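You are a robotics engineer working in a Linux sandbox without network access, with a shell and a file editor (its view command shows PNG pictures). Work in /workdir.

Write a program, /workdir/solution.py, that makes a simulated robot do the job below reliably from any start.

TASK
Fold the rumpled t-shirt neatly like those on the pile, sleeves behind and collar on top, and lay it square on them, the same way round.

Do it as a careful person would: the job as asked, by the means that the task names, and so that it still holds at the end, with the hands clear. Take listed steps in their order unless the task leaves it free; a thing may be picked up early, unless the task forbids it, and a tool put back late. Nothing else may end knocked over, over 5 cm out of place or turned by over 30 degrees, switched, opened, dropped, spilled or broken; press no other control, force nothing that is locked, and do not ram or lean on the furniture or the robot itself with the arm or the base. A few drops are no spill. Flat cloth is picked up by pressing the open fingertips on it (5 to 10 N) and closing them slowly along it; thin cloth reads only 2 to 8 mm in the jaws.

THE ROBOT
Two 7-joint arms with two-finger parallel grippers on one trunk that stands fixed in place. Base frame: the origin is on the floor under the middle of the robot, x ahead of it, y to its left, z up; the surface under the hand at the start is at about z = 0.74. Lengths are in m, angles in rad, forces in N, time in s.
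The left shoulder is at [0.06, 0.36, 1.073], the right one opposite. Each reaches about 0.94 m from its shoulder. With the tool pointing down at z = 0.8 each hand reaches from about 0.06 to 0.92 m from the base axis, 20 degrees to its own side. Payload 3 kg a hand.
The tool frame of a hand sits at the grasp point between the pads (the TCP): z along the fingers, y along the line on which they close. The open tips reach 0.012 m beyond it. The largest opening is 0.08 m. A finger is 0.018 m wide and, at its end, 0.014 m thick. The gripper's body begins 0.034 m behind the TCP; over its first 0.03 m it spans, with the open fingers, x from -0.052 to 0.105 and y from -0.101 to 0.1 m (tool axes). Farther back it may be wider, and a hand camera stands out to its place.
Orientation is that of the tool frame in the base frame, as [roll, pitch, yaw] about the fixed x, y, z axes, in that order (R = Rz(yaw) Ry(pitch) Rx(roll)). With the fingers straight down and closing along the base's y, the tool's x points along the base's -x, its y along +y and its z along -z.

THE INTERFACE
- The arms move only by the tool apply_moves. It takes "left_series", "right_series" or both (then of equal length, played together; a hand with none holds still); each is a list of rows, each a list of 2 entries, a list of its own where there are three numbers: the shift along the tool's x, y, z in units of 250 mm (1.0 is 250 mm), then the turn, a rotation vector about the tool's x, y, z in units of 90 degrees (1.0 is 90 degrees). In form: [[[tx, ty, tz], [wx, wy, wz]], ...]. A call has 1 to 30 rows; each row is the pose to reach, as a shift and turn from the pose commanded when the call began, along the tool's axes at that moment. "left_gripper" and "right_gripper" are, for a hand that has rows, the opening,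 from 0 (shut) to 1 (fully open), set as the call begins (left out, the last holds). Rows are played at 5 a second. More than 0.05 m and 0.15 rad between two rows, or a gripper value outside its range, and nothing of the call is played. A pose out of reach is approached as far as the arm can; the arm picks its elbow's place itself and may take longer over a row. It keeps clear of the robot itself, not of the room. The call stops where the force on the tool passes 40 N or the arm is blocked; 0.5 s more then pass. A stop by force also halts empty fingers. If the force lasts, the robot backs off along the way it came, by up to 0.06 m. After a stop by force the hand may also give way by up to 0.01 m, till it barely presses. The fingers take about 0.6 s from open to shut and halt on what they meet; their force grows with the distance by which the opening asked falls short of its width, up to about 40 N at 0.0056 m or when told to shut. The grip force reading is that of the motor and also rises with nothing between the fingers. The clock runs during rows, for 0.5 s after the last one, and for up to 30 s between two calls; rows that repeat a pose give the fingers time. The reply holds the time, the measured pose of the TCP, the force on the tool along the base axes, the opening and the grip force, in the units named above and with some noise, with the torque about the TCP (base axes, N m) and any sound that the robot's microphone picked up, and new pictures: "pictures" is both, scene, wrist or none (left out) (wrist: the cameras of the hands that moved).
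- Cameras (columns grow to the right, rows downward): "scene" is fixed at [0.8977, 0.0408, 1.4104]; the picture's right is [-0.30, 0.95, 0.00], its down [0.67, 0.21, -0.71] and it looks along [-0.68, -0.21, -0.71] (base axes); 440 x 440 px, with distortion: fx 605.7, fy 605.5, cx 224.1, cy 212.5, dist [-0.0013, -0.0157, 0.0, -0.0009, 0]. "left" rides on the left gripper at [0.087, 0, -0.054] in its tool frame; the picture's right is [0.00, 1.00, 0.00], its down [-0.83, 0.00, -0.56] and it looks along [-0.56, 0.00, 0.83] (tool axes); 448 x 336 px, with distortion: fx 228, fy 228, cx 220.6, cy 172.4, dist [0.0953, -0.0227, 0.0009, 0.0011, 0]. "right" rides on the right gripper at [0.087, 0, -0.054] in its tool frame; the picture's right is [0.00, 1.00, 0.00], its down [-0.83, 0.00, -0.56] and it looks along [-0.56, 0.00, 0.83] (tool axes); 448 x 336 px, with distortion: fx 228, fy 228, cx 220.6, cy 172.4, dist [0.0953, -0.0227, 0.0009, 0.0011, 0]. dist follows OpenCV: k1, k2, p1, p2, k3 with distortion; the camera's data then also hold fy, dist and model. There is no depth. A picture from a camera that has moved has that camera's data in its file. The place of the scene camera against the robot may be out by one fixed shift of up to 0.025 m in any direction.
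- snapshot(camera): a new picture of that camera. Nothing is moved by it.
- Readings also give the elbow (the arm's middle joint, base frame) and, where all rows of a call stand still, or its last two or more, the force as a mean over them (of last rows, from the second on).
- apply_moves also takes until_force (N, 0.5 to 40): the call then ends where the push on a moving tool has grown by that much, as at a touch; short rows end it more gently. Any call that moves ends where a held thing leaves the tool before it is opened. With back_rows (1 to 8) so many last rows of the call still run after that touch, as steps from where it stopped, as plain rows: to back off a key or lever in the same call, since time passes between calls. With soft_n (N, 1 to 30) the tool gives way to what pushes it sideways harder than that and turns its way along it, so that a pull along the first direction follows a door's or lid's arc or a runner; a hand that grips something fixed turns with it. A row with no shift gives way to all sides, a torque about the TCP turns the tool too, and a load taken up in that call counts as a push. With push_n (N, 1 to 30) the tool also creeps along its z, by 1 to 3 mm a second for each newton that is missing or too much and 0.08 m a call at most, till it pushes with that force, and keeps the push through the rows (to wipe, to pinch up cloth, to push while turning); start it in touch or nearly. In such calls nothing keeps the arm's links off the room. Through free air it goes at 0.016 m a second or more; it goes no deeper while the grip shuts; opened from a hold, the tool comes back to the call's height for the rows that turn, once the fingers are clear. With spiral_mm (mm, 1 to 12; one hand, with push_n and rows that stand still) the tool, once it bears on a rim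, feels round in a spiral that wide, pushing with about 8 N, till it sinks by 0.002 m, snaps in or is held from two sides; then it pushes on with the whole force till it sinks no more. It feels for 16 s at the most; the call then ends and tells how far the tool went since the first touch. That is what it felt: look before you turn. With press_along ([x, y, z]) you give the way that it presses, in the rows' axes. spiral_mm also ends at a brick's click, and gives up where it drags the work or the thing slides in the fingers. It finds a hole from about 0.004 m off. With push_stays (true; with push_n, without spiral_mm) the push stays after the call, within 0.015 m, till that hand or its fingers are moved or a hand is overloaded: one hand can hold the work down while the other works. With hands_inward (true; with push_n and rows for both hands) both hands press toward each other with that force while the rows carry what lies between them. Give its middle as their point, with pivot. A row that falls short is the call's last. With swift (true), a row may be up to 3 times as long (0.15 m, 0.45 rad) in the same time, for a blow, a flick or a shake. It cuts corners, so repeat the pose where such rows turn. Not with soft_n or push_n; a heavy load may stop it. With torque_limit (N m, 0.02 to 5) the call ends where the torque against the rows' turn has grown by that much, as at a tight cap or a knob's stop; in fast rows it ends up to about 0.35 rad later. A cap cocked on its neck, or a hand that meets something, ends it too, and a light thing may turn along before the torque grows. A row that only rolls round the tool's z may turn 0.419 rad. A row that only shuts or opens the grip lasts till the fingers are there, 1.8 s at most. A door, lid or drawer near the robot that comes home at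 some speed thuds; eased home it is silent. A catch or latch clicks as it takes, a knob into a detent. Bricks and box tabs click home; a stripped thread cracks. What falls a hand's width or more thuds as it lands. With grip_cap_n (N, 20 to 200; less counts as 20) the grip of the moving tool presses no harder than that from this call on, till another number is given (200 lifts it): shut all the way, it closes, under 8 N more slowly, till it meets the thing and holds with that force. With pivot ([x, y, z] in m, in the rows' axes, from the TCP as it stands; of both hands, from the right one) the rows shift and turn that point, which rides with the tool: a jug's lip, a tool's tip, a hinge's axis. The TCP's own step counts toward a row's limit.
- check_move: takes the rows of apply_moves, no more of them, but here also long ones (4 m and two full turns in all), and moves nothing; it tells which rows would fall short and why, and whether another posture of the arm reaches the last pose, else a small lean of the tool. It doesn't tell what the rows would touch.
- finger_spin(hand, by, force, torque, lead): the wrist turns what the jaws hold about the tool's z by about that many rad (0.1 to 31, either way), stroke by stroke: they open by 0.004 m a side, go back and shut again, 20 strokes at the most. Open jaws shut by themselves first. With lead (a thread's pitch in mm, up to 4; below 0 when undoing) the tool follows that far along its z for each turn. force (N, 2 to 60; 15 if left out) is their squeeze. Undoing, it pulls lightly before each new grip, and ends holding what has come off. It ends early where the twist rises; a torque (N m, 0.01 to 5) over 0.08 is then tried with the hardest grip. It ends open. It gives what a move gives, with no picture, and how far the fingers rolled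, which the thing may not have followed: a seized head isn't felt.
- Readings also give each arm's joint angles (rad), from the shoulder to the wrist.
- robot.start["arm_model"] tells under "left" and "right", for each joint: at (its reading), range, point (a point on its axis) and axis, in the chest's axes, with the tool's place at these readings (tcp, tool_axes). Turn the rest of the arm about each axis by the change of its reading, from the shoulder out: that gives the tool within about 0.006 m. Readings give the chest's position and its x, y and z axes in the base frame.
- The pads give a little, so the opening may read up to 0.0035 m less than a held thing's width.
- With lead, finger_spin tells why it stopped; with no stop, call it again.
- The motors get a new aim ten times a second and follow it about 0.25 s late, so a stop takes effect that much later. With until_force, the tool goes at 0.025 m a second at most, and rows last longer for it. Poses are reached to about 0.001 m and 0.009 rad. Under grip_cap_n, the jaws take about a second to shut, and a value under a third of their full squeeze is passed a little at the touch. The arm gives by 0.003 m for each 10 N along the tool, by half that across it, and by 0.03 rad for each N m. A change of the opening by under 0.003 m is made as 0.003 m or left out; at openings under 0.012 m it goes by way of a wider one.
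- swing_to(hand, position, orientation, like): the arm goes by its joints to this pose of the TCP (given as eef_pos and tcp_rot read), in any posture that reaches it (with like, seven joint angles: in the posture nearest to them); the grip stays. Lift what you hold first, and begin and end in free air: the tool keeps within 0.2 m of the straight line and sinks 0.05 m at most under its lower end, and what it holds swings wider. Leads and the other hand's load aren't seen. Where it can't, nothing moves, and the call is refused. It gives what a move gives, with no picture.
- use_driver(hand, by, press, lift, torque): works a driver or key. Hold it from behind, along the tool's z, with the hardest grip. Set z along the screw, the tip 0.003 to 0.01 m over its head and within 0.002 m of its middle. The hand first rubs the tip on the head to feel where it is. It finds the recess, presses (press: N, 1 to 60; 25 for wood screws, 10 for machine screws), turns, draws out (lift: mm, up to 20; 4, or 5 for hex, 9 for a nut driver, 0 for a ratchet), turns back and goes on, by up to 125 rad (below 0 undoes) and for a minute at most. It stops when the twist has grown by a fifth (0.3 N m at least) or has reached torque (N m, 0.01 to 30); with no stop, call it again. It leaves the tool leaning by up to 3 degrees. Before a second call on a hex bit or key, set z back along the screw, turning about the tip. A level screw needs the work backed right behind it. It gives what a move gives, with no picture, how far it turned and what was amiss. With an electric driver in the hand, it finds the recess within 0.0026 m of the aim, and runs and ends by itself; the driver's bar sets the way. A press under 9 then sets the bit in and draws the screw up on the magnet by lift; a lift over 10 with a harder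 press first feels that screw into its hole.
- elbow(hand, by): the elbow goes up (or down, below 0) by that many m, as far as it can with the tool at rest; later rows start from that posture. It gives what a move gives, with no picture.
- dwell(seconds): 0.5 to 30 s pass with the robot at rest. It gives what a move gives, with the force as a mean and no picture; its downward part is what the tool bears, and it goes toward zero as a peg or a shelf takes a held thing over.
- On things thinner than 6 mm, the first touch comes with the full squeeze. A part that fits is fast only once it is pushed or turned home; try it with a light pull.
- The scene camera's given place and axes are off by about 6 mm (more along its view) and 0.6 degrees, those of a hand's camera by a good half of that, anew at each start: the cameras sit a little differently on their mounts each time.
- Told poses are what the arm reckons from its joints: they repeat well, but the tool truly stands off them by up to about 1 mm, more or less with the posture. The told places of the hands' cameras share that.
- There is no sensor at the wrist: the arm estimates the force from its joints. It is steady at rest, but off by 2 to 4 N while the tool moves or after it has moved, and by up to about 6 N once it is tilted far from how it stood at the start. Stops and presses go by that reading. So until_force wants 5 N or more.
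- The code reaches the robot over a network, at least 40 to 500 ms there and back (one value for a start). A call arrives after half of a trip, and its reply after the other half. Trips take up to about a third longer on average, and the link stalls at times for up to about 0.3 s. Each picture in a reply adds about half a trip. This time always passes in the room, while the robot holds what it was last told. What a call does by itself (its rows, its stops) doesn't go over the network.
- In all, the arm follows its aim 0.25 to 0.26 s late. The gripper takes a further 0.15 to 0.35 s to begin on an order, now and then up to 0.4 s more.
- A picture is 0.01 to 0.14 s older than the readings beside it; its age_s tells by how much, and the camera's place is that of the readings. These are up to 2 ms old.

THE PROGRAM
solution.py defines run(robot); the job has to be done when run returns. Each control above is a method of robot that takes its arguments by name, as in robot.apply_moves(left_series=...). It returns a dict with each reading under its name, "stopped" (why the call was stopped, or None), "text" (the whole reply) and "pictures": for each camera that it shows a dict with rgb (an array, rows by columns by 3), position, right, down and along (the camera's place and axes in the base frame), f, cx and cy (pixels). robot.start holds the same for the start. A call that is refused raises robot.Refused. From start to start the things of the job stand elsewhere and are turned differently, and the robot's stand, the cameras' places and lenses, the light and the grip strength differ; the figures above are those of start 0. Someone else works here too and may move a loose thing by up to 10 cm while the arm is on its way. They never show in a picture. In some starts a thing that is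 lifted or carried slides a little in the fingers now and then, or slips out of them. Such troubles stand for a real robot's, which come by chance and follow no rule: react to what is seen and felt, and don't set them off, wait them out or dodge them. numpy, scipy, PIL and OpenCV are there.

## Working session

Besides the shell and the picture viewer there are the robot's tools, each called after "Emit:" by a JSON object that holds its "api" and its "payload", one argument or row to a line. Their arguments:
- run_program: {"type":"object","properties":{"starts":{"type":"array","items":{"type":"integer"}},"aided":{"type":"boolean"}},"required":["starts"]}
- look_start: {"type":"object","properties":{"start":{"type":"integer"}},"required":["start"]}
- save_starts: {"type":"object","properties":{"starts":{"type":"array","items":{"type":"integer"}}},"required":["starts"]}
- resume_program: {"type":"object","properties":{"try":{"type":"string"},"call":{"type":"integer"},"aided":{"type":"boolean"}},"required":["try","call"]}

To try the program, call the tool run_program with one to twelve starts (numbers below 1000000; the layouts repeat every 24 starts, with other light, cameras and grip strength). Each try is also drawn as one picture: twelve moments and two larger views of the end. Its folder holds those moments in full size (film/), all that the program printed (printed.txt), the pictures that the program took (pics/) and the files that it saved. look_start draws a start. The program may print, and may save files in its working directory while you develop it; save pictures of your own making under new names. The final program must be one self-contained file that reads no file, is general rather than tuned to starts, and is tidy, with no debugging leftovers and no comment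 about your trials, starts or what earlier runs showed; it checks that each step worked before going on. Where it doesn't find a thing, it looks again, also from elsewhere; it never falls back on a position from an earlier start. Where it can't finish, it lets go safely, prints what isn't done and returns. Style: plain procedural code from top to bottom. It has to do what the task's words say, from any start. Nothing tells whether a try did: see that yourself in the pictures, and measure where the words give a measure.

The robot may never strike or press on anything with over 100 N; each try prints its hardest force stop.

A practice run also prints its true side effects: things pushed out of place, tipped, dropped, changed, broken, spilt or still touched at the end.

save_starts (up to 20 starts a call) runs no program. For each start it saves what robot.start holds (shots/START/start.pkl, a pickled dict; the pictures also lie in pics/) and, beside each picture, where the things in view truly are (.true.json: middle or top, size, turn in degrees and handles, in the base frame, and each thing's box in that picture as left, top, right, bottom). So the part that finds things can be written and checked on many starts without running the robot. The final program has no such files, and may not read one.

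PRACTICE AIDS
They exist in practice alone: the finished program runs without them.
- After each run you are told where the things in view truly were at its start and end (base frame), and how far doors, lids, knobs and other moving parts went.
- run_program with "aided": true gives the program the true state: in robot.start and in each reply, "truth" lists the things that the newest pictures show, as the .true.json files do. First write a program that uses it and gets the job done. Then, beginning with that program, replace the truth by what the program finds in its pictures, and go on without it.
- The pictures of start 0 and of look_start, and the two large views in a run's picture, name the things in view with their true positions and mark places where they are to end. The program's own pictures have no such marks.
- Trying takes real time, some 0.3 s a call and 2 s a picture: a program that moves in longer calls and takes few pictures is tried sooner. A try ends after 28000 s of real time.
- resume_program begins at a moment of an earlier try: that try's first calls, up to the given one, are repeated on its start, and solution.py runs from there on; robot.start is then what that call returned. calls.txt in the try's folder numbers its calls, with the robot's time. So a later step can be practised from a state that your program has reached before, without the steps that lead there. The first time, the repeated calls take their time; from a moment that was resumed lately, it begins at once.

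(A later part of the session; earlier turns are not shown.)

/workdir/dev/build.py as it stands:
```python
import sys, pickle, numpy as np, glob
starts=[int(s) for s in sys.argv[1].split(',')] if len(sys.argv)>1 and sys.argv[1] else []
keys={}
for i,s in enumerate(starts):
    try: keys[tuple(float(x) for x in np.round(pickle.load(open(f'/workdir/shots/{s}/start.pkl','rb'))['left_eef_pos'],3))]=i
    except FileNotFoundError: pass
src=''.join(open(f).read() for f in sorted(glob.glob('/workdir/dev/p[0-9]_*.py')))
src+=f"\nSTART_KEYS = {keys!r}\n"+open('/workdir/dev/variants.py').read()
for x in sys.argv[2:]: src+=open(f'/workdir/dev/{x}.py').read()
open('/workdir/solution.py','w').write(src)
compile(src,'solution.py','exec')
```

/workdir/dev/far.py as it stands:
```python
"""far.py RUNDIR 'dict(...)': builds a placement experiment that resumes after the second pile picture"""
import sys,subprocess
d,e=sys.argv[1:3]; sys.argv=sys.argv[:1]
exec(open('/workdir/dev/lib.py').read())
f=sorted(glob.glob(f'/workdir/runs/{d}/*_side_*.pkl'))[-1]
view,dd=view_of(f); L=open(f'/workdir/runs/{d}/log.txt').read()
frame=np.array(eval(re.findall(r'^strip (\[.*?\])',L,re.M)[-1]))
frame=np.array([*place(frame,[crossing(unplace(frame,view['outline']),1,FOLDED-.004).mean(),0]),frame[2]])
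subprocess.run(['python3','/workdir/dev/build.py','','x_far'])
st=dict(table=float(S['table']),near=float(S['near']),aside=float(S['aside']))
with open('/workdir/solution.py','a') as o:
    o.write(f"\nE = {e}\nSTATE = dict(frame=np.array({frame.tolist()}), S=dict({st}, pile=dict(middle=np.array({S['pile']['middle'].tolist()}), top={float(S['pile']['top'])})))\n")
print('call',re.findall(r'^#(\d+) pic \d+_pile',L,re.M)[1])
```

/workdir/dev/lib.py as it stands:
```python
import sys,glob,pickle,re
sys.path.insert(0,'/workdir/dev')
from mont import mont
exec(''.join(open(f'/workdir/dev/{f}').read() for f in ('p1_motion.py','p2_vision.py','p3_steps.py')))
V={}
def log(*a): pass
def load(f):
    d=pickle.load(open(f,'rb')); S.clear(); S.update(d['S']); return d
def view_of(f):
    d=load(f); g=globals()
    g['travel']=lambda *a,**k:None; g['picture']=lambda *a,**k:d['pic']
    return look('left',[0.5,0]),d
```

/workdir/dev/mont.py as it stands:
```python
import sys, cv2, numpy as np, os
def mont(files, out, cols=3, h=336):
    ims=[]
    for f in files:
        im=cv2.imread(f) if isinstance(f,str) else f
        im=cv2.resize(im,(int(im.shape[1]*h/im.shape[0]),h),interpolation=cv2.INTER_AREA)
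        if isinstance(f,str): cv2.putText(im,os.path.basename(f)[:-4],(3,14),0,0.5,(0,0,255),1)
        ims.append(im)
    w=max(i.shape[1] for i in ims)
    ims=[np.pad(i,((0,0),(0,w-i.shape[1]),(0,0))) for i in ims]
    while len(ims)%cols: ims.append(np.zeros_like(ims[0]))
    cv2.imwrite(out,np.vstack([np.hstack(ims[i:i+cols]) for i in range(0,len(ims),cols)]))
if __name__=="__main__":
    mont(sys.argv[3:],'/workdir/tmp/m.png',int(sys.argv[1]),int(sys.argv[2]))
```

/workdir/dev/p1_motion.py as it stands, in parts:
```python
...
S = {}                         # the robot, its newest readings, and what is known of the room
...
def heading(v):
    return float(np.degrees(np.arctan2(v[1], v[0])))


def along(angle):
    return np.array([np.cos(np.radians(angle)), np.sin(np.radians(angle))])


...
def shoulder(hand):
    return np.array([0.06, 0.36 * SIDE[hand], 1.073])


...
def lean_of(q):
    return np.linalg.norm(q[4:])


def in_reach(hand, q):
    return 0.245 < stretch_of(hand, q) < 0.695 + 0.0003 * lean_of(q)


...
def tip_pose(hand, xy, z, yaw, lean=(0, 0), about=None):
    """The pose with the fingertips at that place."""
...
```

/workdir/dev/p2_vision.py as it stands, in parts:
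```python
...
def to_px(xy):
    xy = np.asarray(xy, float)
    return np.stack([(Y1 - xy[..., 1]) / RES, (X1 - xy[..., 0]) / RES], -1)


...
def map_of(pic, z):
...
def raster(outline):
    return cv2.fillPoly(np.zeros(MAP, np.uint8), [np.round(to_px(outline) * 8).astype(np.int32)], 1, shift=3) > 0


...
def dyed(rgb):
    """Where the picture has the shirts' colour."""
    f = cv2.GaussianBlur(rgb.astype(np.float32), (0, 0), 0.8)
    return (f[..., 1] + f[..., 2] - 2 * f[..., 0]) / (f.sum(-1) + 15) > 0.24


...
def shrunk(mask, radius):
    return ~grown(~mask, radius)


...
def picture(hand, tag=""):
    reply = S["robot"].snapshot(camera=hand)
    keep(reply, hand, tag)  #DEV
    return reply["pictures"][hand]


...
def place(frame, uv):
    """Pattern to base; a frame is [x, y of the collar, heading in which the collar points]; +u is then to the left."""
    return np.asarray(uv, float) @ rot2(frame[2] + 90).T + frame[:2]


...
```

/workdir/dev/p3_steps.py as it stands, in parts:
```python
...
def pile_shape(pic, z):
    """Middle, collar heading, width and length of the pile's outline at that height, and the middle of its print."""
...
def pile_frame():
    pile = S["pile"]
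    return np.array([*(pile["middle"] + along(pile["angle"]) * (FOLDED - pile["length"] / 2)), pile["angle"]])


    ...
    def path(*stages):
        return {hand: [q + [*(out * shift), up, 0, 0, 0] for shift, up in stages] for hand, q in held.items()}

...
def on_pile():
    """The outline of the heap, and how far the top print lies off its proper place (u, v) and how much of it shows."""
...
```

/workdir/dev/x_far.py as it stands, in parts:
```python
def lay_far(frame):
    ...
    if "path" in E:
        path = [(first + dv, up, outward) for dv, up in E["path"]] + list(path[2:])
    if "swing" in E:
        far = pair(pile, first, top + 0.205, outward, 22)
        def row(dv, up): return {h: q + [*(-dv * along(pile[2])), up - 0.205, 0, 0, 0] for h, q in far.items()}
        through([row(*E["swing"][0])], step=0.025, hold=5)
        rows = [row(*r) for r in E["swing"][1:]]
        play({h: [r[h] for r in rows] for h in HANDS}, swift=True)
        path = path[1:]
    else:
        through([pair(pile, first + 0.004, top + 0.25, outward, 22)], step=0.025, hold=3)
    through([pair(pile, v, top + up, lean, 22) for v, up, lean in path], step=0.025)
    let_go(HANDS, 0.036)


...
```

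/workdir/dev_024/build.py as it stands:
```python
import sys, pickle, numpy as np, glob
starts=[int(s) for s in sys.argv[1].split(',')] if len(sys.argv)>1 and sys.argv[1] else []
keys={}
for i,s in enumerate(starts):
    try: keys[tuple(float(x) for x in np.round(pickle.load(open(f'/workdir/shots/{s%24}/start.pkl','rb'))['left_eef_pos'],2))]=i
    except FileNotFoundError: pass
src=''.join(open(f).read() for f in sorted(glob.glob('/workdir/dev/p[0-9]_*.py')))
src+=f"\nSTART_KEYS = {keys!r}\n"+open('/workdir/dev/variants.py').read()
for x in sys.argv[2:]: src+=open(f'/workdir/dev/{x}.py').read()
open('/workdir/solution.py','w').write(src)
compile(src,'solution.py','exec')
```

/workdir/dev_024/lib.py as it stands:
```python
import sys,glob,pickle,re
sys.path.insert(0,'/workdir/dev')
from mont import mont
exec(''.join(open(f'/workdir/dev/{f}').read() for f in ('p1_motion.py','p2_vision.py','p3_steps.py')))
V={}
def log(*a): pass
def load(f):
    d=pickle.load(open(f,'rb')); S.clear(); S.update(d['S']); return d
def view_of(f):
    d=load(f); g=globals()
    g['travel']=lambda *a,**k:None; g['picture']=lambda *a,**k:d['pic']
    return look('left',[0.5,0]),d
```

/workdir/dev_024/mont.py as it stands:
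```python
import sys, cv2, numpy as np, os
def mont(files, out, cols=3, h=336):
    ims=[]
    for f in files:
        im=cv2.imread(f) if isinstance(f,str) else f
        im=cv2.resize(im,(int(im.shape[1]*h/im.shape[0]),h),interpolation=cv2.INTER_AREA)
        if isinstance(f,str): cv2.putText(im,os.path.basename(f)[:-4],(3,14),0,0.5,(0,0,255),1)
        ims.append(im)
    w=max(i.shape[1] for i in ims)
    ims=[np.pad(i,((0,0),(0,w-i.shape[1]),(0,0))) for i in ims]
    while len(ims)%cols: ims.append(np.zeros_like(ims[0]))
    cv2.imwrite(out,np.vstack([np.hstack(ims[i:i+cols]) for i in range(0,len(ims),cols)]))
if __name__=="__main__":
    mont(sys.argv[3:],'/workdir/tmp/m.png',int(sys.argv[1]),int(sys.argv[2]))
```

```bash
cd /workdir; cut -c1-250 runs/027_start73/log.txt | tail -12; python3 dev/endshow.py 027 1 450
```

```text
#5 pinch<lay_far t=278.4/9 | l [0.59, 0.134, 0.842] [-79, -26, -5] F[2.0, 1.0, 0.8] w=0.08 g=0.0 j[-0.1, 0.5, 0.5, 2.2, 0.7, 0.3, -1.7] | r [0.608, 0.036, 0.842] [100, 27, 5] F[-1.1, -0.2, -0.5] w=0.0798 g=0.0 j[-0.5, 1.4, 1.3, 1.8, -1.2, 0.9, -0.7]
#6 through<pinch t=280.1/14 | l [0.587, 0.142, 0.771] [-79, -26, -5] F[0.7, 0.8, 0.8] w=0.0599 g=0.0 j[-0.1, 0.6, 0.5, 2.2, 0.7, 0.2, -1.8] | r [0.609, 0.028, 0.77] [101, 27, 5] F[-0.4, -0.5, -0.4] w=0.0598 g=0.0 j[-0.5, 1.5, 1.2, 1.7, -1.2, 0.8, -0.
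#7 press<pinch t=282.0/24 | l [0.588, 0.138, 0.761] [-79, -26, -5] F[0.9, 1.4, 1.5] w=0.0599 g=0.1 j[-0.1, 0.7, 0.5, 2.2, 0.7, 0.2, -1.8] | r [0.609, 0.033, 0.759] [100, 27, 5] F[-0.5, -3.9, 7.3] w=0.0598 g=0.0 j[-0.4, 1.5, 1.1, 1.7, -1.2, 0.8, -0.7]
#8 press<pinch t=284.1/36 | l [0.589, 0.136, 0.758] [-79, -26, -5] F[-1.1, 3.7, 8.9] w=0.0599 g=0.0 j[-0.1, 0.7, 0.5, 2.2, 0.7, 0.2, -1.8]
#9 shut<pinch t=290.1/84 | l [0.589, 0.136, 0.758] [-79, -26, -4] F[-0.5, 1.0, 7.1] w=0.006 g=11.4 j[-0.1, 0.7, 0.5, 2.2, 0.7, 0.2, -1.8] | r [0.609, 0.034, 0.76] [100, 27, 5] F[2.1, 0.1, 7.8] w=0.0068 g=12.6 j[-0.4, 1.5, 1.1, 1.7, -1.2, 0.7, -0.7]
#10 through<lay_far t=294.6/127 | l [0.706, 0.158, 1.074] [-79, -25, -5] F[1.6, 0.0, 0.7] w=0.0051 g=26.9 j[-0.0, 0.3, 0.3, 1.7, 0.4, 1.0, -1.4] | r [0.727, 0.06, 1.072] [100, 26, 5] F[1.6, -0.9, -1.8] w=0.0064 g=11.3 j[-0.1, 1.2, 1.4, 1.0, -0.8, 1.4
#11 through<lay_far t=300.4/174 | l [0.653, -0.364, 1.05] [-89, -50, -40] F[2.2, -0.5, 1.0] w=0.0049 g=27.3 j[0.9, 1.2, -0.1, 0.8, 0.2, 0.1, -0.8] | r [0.662, -0.466, 1.059] [91, 22, 1] F[0.6, 0.8, -0.9] w=0.0064 g=11.3 j[-1.4, 1.2, 1.7, 1.7, -0.8, 1
#12 through<lay_far t=304.0/211 | l [0.495, -0.372, 0.827] [-88, -26, -1] F[4.3, -0.9, 4.1] w=0.0047 g=26.7 j[1.0, 1.2, 0.0, 1.0, 0.4, 0.6, -0.8] | r [0.495, -0.471, 0.831] [91, 22, 1] F[0.8, -0.9, 0.9] w=0.0065 g=10.8 j[-1.8, 1.4, 1.4, 2.4, -1.2, 1.
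#13 let_go<lay_far t=311.2/276 | l [0.494, -0.372, 0.925] [-88, -26, -1] F[1.2, 0.0, 0.4] w=0.0357 g=0.0 j[1.0, 1.0, -0.0, 1.0, 0.3, 0.8, -0.7] | r [0.497, -0.47, 0.93] [91, 21, 1] F[-0.2, -1.2, -1.6] w=0.0365 g=0.1 j[-1.9, 1.3, 1.6, 2.4, -1.0, 1.3, 
#14 travel<view_pile t=317.0/281 | l [0.358, 0.438, 1.137] [-45, 0, 0] F[2.6, -0.8, 1.2] w=0.0797 g=0.1 j[0.3, -0.9, -0.4, 2.6, -0.3, 1.4, -0.7] | r [0.602, -0.438, 1.101] [0, -1, 30] F[0.4, -0.2, -0.5] w=0.08 g=0.1 j[-1.0, 0.7, 1.2, 1.5, -0.5, 2.0, 
#15 pic 02_end_r
end uv [-0.094  0.018] [0.109 0.231] print off [0.001 0.011] 0.93
```

View /workdir/tmp/m.png

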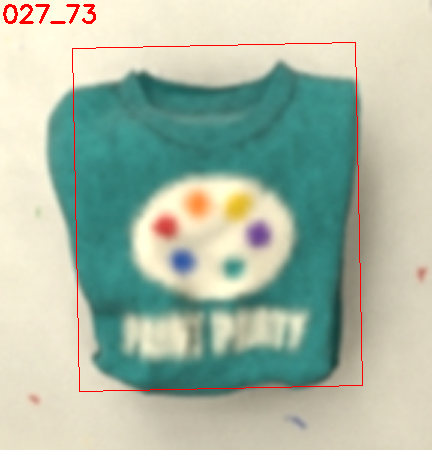

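```bash
cd /workdir; python3 dev/far.py 026_start73 'dict(ul=0.064, ur=-0.058, shift=0.0, lean=68)'
```

```text
call 95
```

Emit:
{"api": "resume_program", "payload": {
  "try": "026_start73",
  "call": 94,
  "aided": true
}}

```text
start 73: the program ran to its end; ended at 314 s after 15 calls; force stops 0; side effects: none; picture: runs/028_start73/film.png
truly, at the start (base frame, m): teal t-shirt middle [0.63, 0.047, 0.77], its own corners (two of the hem, then the upper outer ends) [[0.593, 0.047, 0.741], [0.585, 0.105, 0.742], [0.578, 0.064, 0.763], [0.662, 0.057, 0.741]], the middle of its top edge [0.642, 0.118, 0.743], 21% lying open; folded teal t-shirt middle [0.587, -0.442, 0.792], turned -90.0 degrees; folded teal t-shirt middle [0.6, -0.443, 0.771], turned -89.0 degrees; folded teal t-shirt middle [0.591, -0.44, 0.75], turned -91.0 degrees
truly, at the end (base frame, m): teal t-shirt middle [0.579, -0.445, 0.818], its own corners (two of the hem, then the upper outer ends) [[0.649, -0.404, 0.804], [0.652, -0.504, 0.806], [0.645, -0.434, 0.819], [0.642, -0.453, 0.828]], the middle of its top edge [0.67, -0.44, 0.804], 26% lying open; folded teal t-shirt middle [0.587, -0.442, 0.792], turned -90.0 degrees; folded teal t-shirt middle [0.6, -0.443, 0.771], turned -89.0 degrees; folded teal t-shirt middle [0.591, -0.44, 0.75], turned -91.0 degrees
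```

```bash
cd /workdir; python3 dev/far.py 026_start73 'dict(ul=0.045, ur=-0.035, shift=0.0, lean=56, swing=[(0.12,0.26),(0.06,0.255),(0.0,0.25),(0.0,0.19),(0.02,0.16)])'
```

```text
call 95
```

Emit:
{"api": "resume_program", "payload": {
  "try": "026_start73",
  "call": 94,
  "aided": true
}}

```text
start 73: the program ran to its end; ended at 315 s after 15 calls; force stops 0; side effects: none; picture: runs/029_start73/film.png
truly, at the start (base frame, m): teal t-shirt middle [0.63, 0.047, 0.77], its own corners (two of the hem, then the upper outer ends) [[0.593, 0.047, 0.741], [0.585, 0.105, 0.742], [0.578, 0.064, 0.763], [0.662, 0.057, 0.741]], the middle of its top edge [0.642, 0.118, 0.743], 21% lying open; folded teal t-shirt middle [0.587, -0.442, 0.792], turned -90.0 degrees; folded teal t-shirt middle [0.6, -0.443, 0.771], turned -89.0 degrees; folded teal t-shirt middle [0.591, -0.44, 0.75], turned -91.0 degrees
truly, at the end (base frame, m): teal t-shirt middle [0.568, -0.442, 0.817], its own corners (two of the hem, then the upper outer ends) [[0.65, -0.411, 0.81], [0.652, -0.472, 0.809], [0.61, -0.4, 0.815], [0.63, -0.468, 0.819]], the middle of its top edge [0.68, -0.442, 0.804], 27% lying open; folded teal t-shirt middle [0.587, -0.442, 0.792], turned -90.0 degrees; folded teal t-shirt middle [0.6, -0.443, 0.771], turned -89.0 degrees; folded teal t-shirt middle [0.591, -0.44, 0.75], turned -91.0 degrees
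```

```bash
cd /workdir; grep -H "^first\|^end uv\|SHORT\|Trace" runs/02[789]*/log.txt | cut -c1-300; python3 dev/endshow.py 027,028,029 3 450
```

```text
runs/027_start73/log.txt:first 0.04000000000000001
runs/027_start73/log.txt:end uv [-0.094  0.018] [0.109 0.231] print off [0.001 0.011] 0.93
runs/028_start73/log.txt:first 0.044
runs/028_start73/log.txt:end uv [-0.115  0.022] [0.111 0.224] print off [-0.008  0.013] 0.92
runs/029_start73/log.txt:first 0.084
runs/029_start73/log.txt:end uv [-0.097  0.016] [0.098 0.235] print off [-0.008  0.01 ] 0.86
```

View /workdir/tmp/m.png

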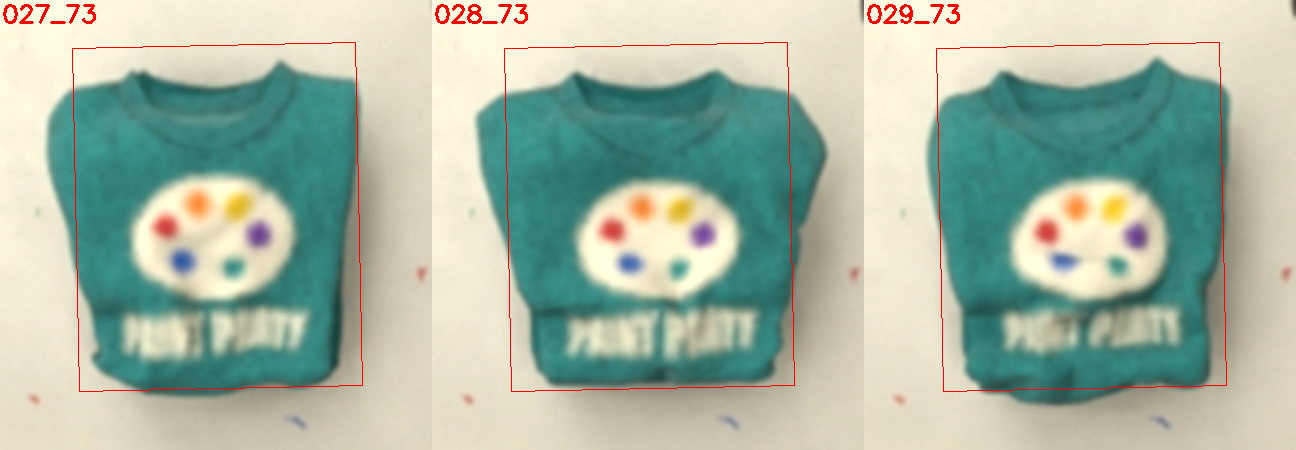

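```bash
cd /workdir; python3 - <<'E'
p=open('dev/x_far.py').read()
p=p.replace("        path = path[1:]\n","        path = path[1:]\n        picture('right', 'hang')\n")
open('dev/x_far.py','w').write(p)
E
grep "lay_far" runs/029_start73/log.txt | cut -c1-330 | tail -5; python3 dev/far.py 026_start73 'dict(ul=0.04, ur=-0.03, shift=0.002, lean=64, swing=[(0.14,0.26),(0.07,0.255),(0.0,0.25),(0.0,0.19),(0.01,0.165)])'
```

```text
#9 through<lay_far t=292.7/155 | l [0.71, 0.143, 1.074] [-79, -25, -5] F[1.0, 1.9, -0.3] w=0.0059 g=19.8 j[-0.0, 0.3, 0.3, 1.7, 0.4, 1.0, -1.3] | r [0.727, 0.055, 1.073] [101, 26, 5] F[0.0, -0.8, -1.3] w=0.0068 g=8.0 j[-0.2, 1.2, 1.4, 1.0, -0.8, 1.4, -1.0]
#10 through<lay_far t=299.3/210 | l [0.493, -0.389, 1.064] [-89, -44, -34] F[3.8, 1.4, 0.1] w=0.0056 g=19.2 j[1.2, 0.8, -0.3, 1.4, -0.0, 0.0, -0.4] | r [0.501, -0.481, 1.068] [92, 22, 1] F[-0.7, -0.2, -1.4] w=0.0068 g=8.3 j[-1.9, 1.4, 1.9, 2.2, -0.8, 1.6, -1.2]
#11 lay_far<job t=301.7/232 | l [0.593, -0.386, 0.964] [-89, -44, -34] F[0.8, -1.0, 1.1] w=0.0056 g=19.6 j[1.0, 1.2, -0.1, 0.9, -0.0, 0.1, -0.5] | r [0.602, -0.48, 0.967] [91, 22, 1] F[-0.1, -0.2, -1.0] w=0.0068 g=7.8 j[-1.6, 1.4, 1.6, 2.0, -1.0, 1.4, -1.2]
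#12 through<lay_far t=304.1/257 | l [0.496, -0.389, 0.83] [-89, -31, -3] F[3.9, 0.1, 5.2] w=0.0055 g=18.4 j[0.9, 1.2, 0.2, 0.9, 0.2, 0.5, -0.7] | r [0.497, -0.482, 0.829] [91, 22, 0] F[2.7, -0.8, 3.7] w=0.0072 g=9.5 j[-1.9, 1.4, 1.4, 2.3, -1.2, 1.2, -1.2]
#13 let_go<lay_far t=308.8/290 | l [0.494, -0.39, 0.927] [-89, -30, -3] F[2.3, -0.9, 1.9] w=0.0364 g=0.0 j[0.9, 1.0, 0.2, 1.0, 0.2, 0.6, -0.7] | r [0.496, -0.483, 0.926] [91, 22, 1] F[-0.2, 0.0, -0.5] w=0.0359 g=0.1 j[-1.9, 1.4, 1.6, 2.4, -1.1, 1.3, -1.2]
call 95
```

Emit:
{"api": "resume_program", "payload": {
  "try": "026_start73",
  "call": 94,
  "aided": true
}}

```text
start 73: the program ran to its end; ended at 317 s after 17 calls; force stops 0; side effects: none; picture: runs/030_start73/film.png
truly, at the start (base frame, m): teal t-shirt middle [0.63, 0.047, 0.77], its own corners (two of the hem, then the upper outer ends) [[0.593, 0.047, 0.741], [0.585, 0.105, 0.742], [0.578, 0.064, 0.763], [0.662, 0.057, 0.741]], the middle of its top edge [0.642, 0.118, 0.743], 21% lying open; folded teal t-shirt middle [0.587, -0.442, 0.792], turned -90.0 degrees; folded teal t-shirt middle [0.6, -0.443, 0.771], turned -89.0 degrees; folded teal t-shirt middle [0.591, -0.44, 0.75], turned -91.0 degrees
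truly, at the end (base frame, m): teal t-shirt middle [0.563, -0.444, 0.818], its own corners (two of the hem, then the upper outer ends) [[0.635, -0.411, 0.806], [0.647, -0.493, 0.806], [0.595, -0.408, 0.812], [0.626, -0.462, 0.813]], the middle of its top edge [0.67, -0.44, 0.804], 26% lying open; folded teal t-shirt middle [0.587, -0.442, 0.792], turned -90.0 degrees; folded teal t-shirt middle [0.6, -0.443, 0.771], turned -89.0 degrees; folded teal t-shirt middle [0.591, -0.44, 0.75], turned -91.0 degrees
```

```bash
cd /workdir; grep -H "^first\|^end uv\|SHORT\|Trace" runs/030*/log.txt | cut -c1-300; grep "lay_far" runs/030_start73/log.txt | cut -c1-330 | tail -5;  python3 dev/endshow.py 029,030 3 450 v; cp tmp/m.png tmp/m1.png; python3 dev/show.py 030 hang 1 450
```

```text
runs/030_start73/log.txt:first 0.08
runs/030_start73/log.txt:end uv [-0.097  0.018] [0.097 0.238] print off [-0.005  0.016] 0.9
#10 through<lay_far t=294.7/130 | l [0.711, 0.139, 1.074] [-79, -26, -5] F[1.9, -0.4, 0.3] w=0.0064 g=11.5 j[-0.0, 0.3, 0.3, 1.7, 0.4, 0.9, -1.3] | r [0.727, 0.06, 1.073] [101, 26, 5] F[0.3, 0.0, -1.6] w=0.0062 g=10.8 j[-0.1, 1.2, 1.4, 0.9, -0.8, 1.4, -1.0]
#11 through<lay_far t=301.4/183 | l [0.476, -0.391, 1.061] [-89, -49, -38] F[2.6, -0.6, 0.4] w=0.0061 g=10.4 j[1.4, 0.8, -0.4, 1.4, 0.3, -0.1, -0.6] | r [0.486, -0.474, 1.069] [91, 22, 1] F[0.5, -0.9, -1.6] w=0.0062 g=10.6 j[-1.9, 1.4, 1.9, 2.3, -0.8, 1.5, -1.2]
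#12 lay_far<job t=303.4/202 | l [0.605, -0.388, 0.967] [-89, -49, -38] F[1.5, 0.2, 0.6] w=0.006 g=10.5 j[1.0, 1.2, -0.1, 0.8, 0.2, -0.0, -0.7] | r [0.616, -0.471, 0.973] [91, 22, 1] F[0.2, -0.2, -0.3] w=0.0062 g=10.9 j[-1.5, 1.3, 1.6, 2.0, -1.0, 1.4, -1.2]
#14 through<lay_far t=306.6/238 | l [0.493, -0.394, 0.83] [-89, -31, -4] F[1.7, 0.9, 5.1] w=0.0049 g=26.6 j[1.0, 1.2, 0.1, 0.9, 0.3, 0.5, -0.8] | r [0.496, -0.475, 0.83] [91, 22, 1] F[1.9, -0.6, 2.6] w=0.0064 g=10.8 j[-1.9, 1.4, 1.4, 2.4, -1.2, 1.2, -1.2]
#15 let_go<lay_far t=310.2/269 | l [0.493, -0.393, 0.925] [-88, -31, -4] F[2.9, 1.1, 1.5] w=0.036 g=0.0 j[1.0, 1.0, 0.1, 1.0, 0.3, 0.6, -0.7] | r [0.497, -0.475, 0.929] [91, 22, 1] F[0.5, -0.3, -1.4] w=0.0364 g=0.0 j[-1.9, 1.4, 1.6, 2.4, -1.0, 1.3, -1.2]
029_start73/02_end_r [(-80, 222, 818), (-103, 28, 805), (92, 35, 805), (69, 224, 817)]
    []
030_start73/02_hang_r [(-84, 121, 873), (-81, 13, 805), (62, 23, 850), (73, 118, 829)]
030_start73/03_end_r [(-82, 230, 824), (-98, 28, 810), (90, 33, 817), (67, 237, 810)]
    []
```

View /workdir/tmp/m1.png

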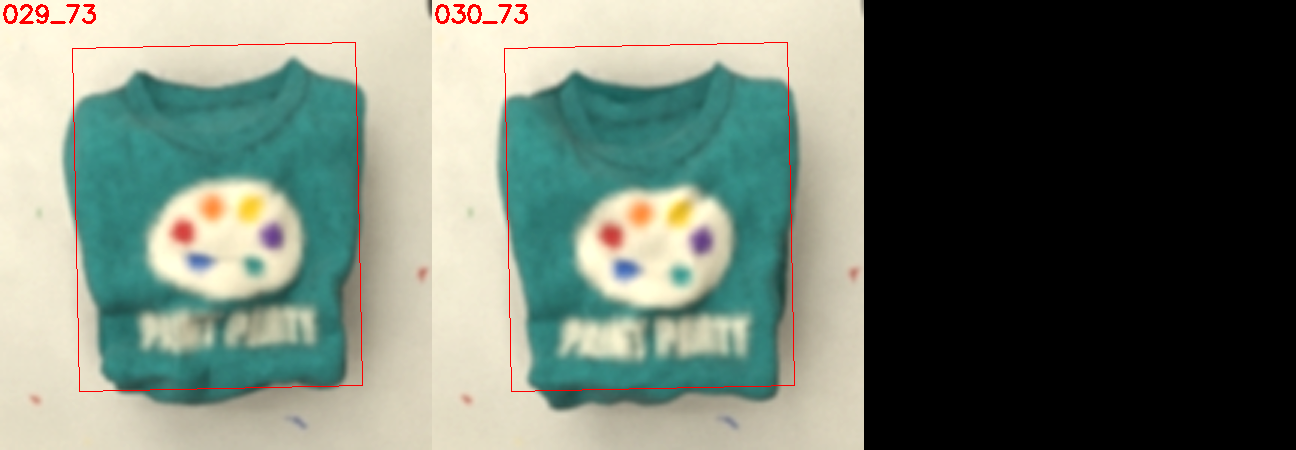

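```bash
cd /workdir; python3 dev/far.py 026_start73 'dict(ul=0.052, ur=-0.028, shift=0.002, lean=60, dl=0.022, swing=[(0.12,0.26),(0.06,0.255),(0.0,0.25),(0.0,0.19),(0.02,0.165)])'
```

```text
call 95
```

Emit:
{"api": "resume_program", "payload": {
  "try": "026_start73",
  "call": 94,
  "aided": true
}}

```text
start 73: the program ran to its end; ended at 318 s after 17 calls; force stops 0; side effects: none; picture: runs/031_start73/film.png
truly, at the start (base frame, m): teal t-shirt middle [0.63, 0.047, 0.77], its own corners (two of the hem, then the upper outer ends) [[0.593, 0.047, 0.741], [0.585, 0.105, 0.742], [0.578, 0.064, 0.763], [0.662, 0.057, 0.741]], the middle of its top edge [0.642, 0.118, 0.743], 21% lying open; folded teal t-shirt middle [0.587, -0.442, 0.792], turned -90.0 degrees; folded teal t-shirt middle [0.6, -0.443, 0.771], turned -89.0 degrees; folded teal t-shirt middle [0.591, -0.44, 0.75], turned -91.0 degrees
truly, at the end (base frame, m): teal t-shirt middle [0.575, -0.435, 0.817], its own corners (two of the hem, then the upper outer ends) [[0.664, -0.398, 0.807], [0.665, -0.466, 0.811], [0.618, -0.396, 0.816], [0.639, -0.446, 0.823]], the middle of its top edge [0.68, -0.433, 0.804], 26% lying open; folded teal t-shirt middle [0.587, -0.442, 0.792], turned -90.0 degrees; folded teal t-shirt middle [0.6, -0.443, 0.771], turned -89.0 degrees; folded teal t-shirt middle [0.591, -0.44, 0.75], turned -91.0 degrees
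```

```bash
cd /workdir; grep -H "^first\|^end uv\|SHORT\|Trace" runs/031*/log.txt | cut -c1-300; grep "lay_far" runs/031_start73/log.txt | cut -c1-330 | tail -5;  python3 dev/endshow.py 027,030,031 3 450 v; cp tmp/m.png tmp/m1.png
```

```text
runs/031_start73/log.txt:first 0.066
runs/031_start73/log.txt:end uv [-0.09   0.014] [0.109 0.231] print off [-0.002  0.012] 0.91
#10 through<lay_far t=294.8/255 | l [0.708, 0.151, 1.073] [-79, -25, -5] F[2.2, -0.6, 0.1] w=0.0066 g=7.3 j[-0.1, 0.3, 0.3, 1.7, 0.4, 1.0, -1.3] | r [0.727, 0.061, 1.073] [101, 26, 5] F[0.3, 0.0, -1.3] w=0.0065 g=11.3 j[-0.1, 1.2, 1.4, 1.0, -0.8, 1.4, -0.9]
#11 through<lay_far t=301.2/348 | l [0.51, -0.379, 1.062] [-88, -46, -37] F[2.3, 0.6, 1.0] w=0.0064 g=7.4 j[1.3, 0.8, -0.3, 1.4, 0.1, -0.0, -0.5] | r [0.518, -0.472, 1.067] [91, 22, 1] F[-0.1, -0.5, -1.2] w=0.0065 g=11.0 j[-1.8, 1.3, 1.9, 2.2, -0.8, 1.5, -1.2]
#12 lay_far<job t=303.7/384 | l [0.61, -0.376, 0.967] [-88, -46, -37] F[1.3, -0.4, 0.7] w=0.0064 g=7.4 j[1.0, 1.2, -0.1, 0.9, 0.1, 0.0, -0.6] | r [0.618, -0.469, 0.972] [91, 22, 1] F[-0.2, -0.4, -0.4] w=0.0065 g=11.9 j[-1.5, 1.3, 1.6, 2.0, -1.0, 1.4, -1.2]
#14 through<lay_far t=306.8/444 | l [0.497, -0.382, 0.829] [-89, -28, -2] F[1.8, 0.1, 5.7] w=0.0065 g=8.1 j[1.0, 1.2, 0.1, 0.9, 0.3, 0.6, -0.8] | r [0.497, -0.472, 0.828] [91, 22, 1] F[1.7, -0.5, 2.5] w=0.0065 g=11.0 j[-1.8, 1.4, 1.4, 2.4, -1.2, 1.2, -1.2]
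#15 let_go<lay_far t=311.2/522 | l [0.496, -0.382, 0.925] [-89, -28, -2] F[1.7, 0.8, 1.8] w=0.0364 g=0.2 j[1.0, 1.0, 0.1, 1.0, 0.3, 0.7, -0.7] | r [0.496, -0.472, 0.927] [91, 22, 1] F[-0.2, -1.3, -0.4] w=0.0355 g=0.0 j[-1.9, 1.4, 1.6, 2.4, -1.0, 1.3, -1.2]
027_start73/02_end_r [(-76, 216, 816), (-97, 25, 816), (104, 36, 808), (75, 210, 823)]
    []
030_start73/02_hang_r [(-84, 121, 873), (-81, 13, 805), (62, 23, 850), (73, 118, 829)]
030_start73/03_end_r [(-82, 230, 824), (-98, 28, 810), (90, 33, 817), (67, 237, 810)]
    []
031_start73/02_hang_r [(-75, 109, 886), (-90, 5, 805), (74, 2, 813), (78, 99, 842)]
031_start73/03_end_r [(-79, 215, 823), (-95, 21, 810), (111, 44, 805), (69, 225, 816)]
    []
```

View /workdir/tmp/m1.png

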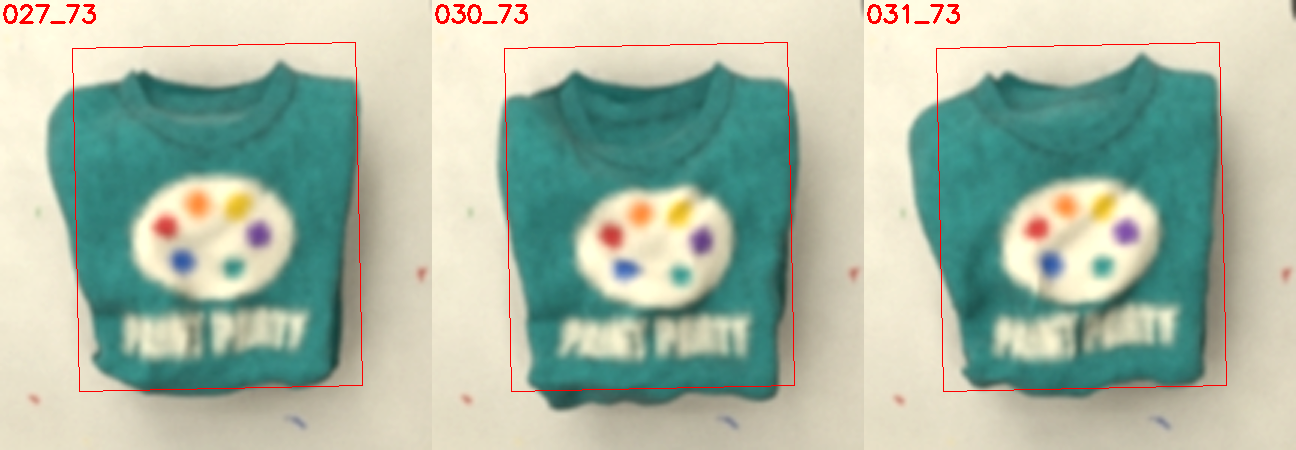

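View /workdir/runs/031_start73/film.png

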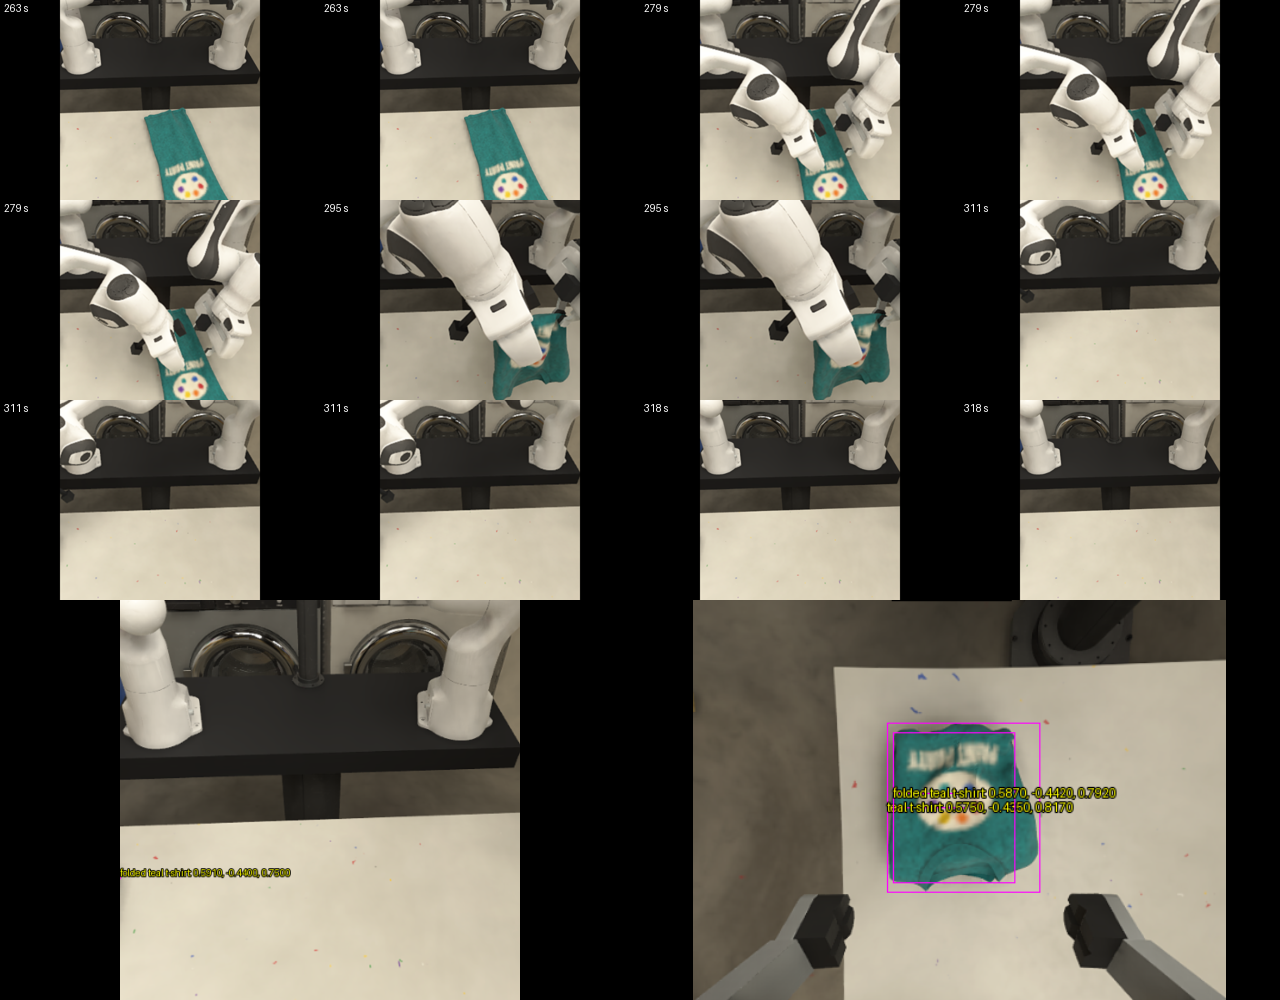

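```bash
cd /workdir; cat > tmp/t8.py <<'E'
exec(open('/workdir/dev/lib.py').read())
PILES={0:(.487,-.442),1:(.587,-.442),3:(.487,-.342),4:(.437,-.242),5:(.537,-.292),6:(.537,-.192),11:(.437,-.192),13:(.587,-.342),14:(.537,-.392),17:(.437,-.492),18:(.637,-.392)}
for k,p in PILES.items():
    pile=np.array([p[0]+.1145,p[1],0]); outward=34*along(heading(pile[:2]-shoulder('left')[:2])-90)
    out=[]
    for ul in (.035,.042):
        Q=[(v,tip_pose('left',place(pile,[ul,v]),.798+.205,-90,outward)) for v in np.arange(.004,.16,.002)]
        out.append([next((round(v,3) for v,q in Q if in_reach('left',q) and lean_of(q)<l),None) for l in (40,48,55,64)])
    print(k,p,*[[float(x) if x else x for x in o] for o in out])
E
python3 tmp/t8.py; grep -h "through<lay_on" runs/026_start89/log.txt | cut -c1-200
```

```text
0 (0.487, -0.442) [0.048, 0.018, 0.004, 0.004] [0.036, 0.008, 0.004, 0.004]
1 (0.587, -0.442) [0.148, 0.12, 0.102, 0.092] [0.138, 0.108, 0.092, 0.082]
3 (0.487, -0.342) [0.004, 0.004, 0.004, 0.004] [0.004, 0.004, 0.004, 0.004]
4 (0.437, -0.242) [0.004, 0.004, 0.004, 0.004] [0.004, 0.004, 0.004, 0.004]
5 (0.537, -0.292) [0.004, 0.004, 0.004, 0.004] [0.004, 0.004, 0.004, 0.004]
6 (0.537, -0.192) [0.004, 0.004, 0.004, 0.004] [0.004, 0.004, 0.004, 0.004]
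11 (0.437, -0.192) [0.004, 0.004, 0.004, 0.004] [0.004, 0.004, 0.004, 0.004]
13 (0.587, -0.342) [0.02, 0.004, 0.004, 0.004] [0.012, 0.004, 0.004, 0.004]
14 (0.537, -0.392) [0.028, 0.004, 0.004, 0.004] [0.018, 0.004, 0.004, 0.004]
17 (0.437, -0.492) [0.086, 0.05, 0.032, 0.02] [0.072, 0.038, 0.02, 0.008]
18 (0.637, -0.392) [0.128, 0.102, 0.088, 0.078] [0.118, 0.094, 0.08, 0.07]
#131 through<lay_on_pile t=316.0/2759 | l [0.667, 0.146, 1.074] [-78, -19, -4] F[0.0, -1.0, -0.2] w=0.0074 g=19.0 j[-0.0, 0.2, 0.3, 1.8, 0.3, 1.0, -1.2] | r [0.684, 0.069, 1.074] [102, 26, 6] F[-0.8, 
#132 through<lay_on_pile t=322.0/2834 | l [0.548, -0.432, 1.051] [-88, -49, -30] F[-0.1, 0.1, 0.3] w=0.0074 g=18.6 j[1.0, 1.1, 0.0, 0.8, -0.0, 0.2, -0.5] | r [0.555, -0.515, 1.056] [91, 22, 1] F[2.2, 
#133 through<lay_on_pile t=325.5/2897 | l [0.352, -0.441, 0.829] [-89, -26, -1] F[2.4, -0.7, 2.2] w=0.0078 g=19.7 j[1.1, 1.2, 0.1, 1.0, 0.1, 0.6, -0.5] | r [0.354, -0.52, 0.828] [91, 22, 1] F[1.8, -1.
```

```bash
cd /workdir; cat > tmp/t9.py <<'E'
exec(open('/workdir/dev/lib.py').read())
ims=[]
def creases(pic,z,off):
    top=map_of(pic,z); out=pile_shape(pic,z)['outline']
    plain=shrunk(raster(out)&dyed(top),0.008)&~raster(place(pile_frame(),np.array([[-.072,-.05],[.072,-.05],[.072,.045],[0,.075],[-.072,.045]])+off))
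    g=top[...,1:].astype(np.float32).sum(-1)
    w=plain.astype(np.float32)
    f=lambda s:cv2.GaussianBlur(g*w,(0,0),s)/np.maximum(cv2.GaussianBlur(w,(0,0),s),1e-3)
    r=abs(f(1.0)/np.maximum(f(4),1)-1)*plain
    return r,plain,top
for f in sum([sorted(glob.glob(f'/workdir/runs/{r}_*/*_end_*.pkl')) for r in sys.argv[1].split(',')],[]):
    d=load(f); pic=d['pic']; pile=S['pile']; globals()['view_pile']=lambda t='':pic
    uv,off,shown=on_pile()
    r,plain,top=creases(pic,pile['top']+0.022,off)
    c=to_px(pile['middle']).astype(int); sl=np.s_[c[1]-75:c[1]+75,c[0]-72:c[0]+72]
    im=np.clip(top[sl]*(235/np.percentile(top[sl],85)),0,255).astype(np.uint8)[:,:,::-1].copy(); im[r[sl]>0.05]=(0,0,255)
    im=cv2.resize(im,None,fx=2,fy=2,interpolation=cv2.INTER_CUBIC)
    q=uv.astype(np.float32); fill=cv2.contourArea(q)/np.prod(np.ptp(q,axis=0))
    cv2.putText(im,f"{f.split('/')[-2].replace('start','')} s{shown:.2f} f{fill:.2f}",(2,16),0,0.6,(0,0,255),2)
    cv2.putText(im,f"rms{np.sqrt((r[plain]**2).mean()):.3f} n{(r>0.05).sum()} w{np.ptp(uv[:,0]):.3f}",(2,292),0,0.6,(0,0,255),2); ims.append(im)
mont(ims,'/workdir/tmp/m.png',7,290)
E
python3 tmp/t9.py 023,024,026,027,028,029,030,031
```

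```text
(no output)
```

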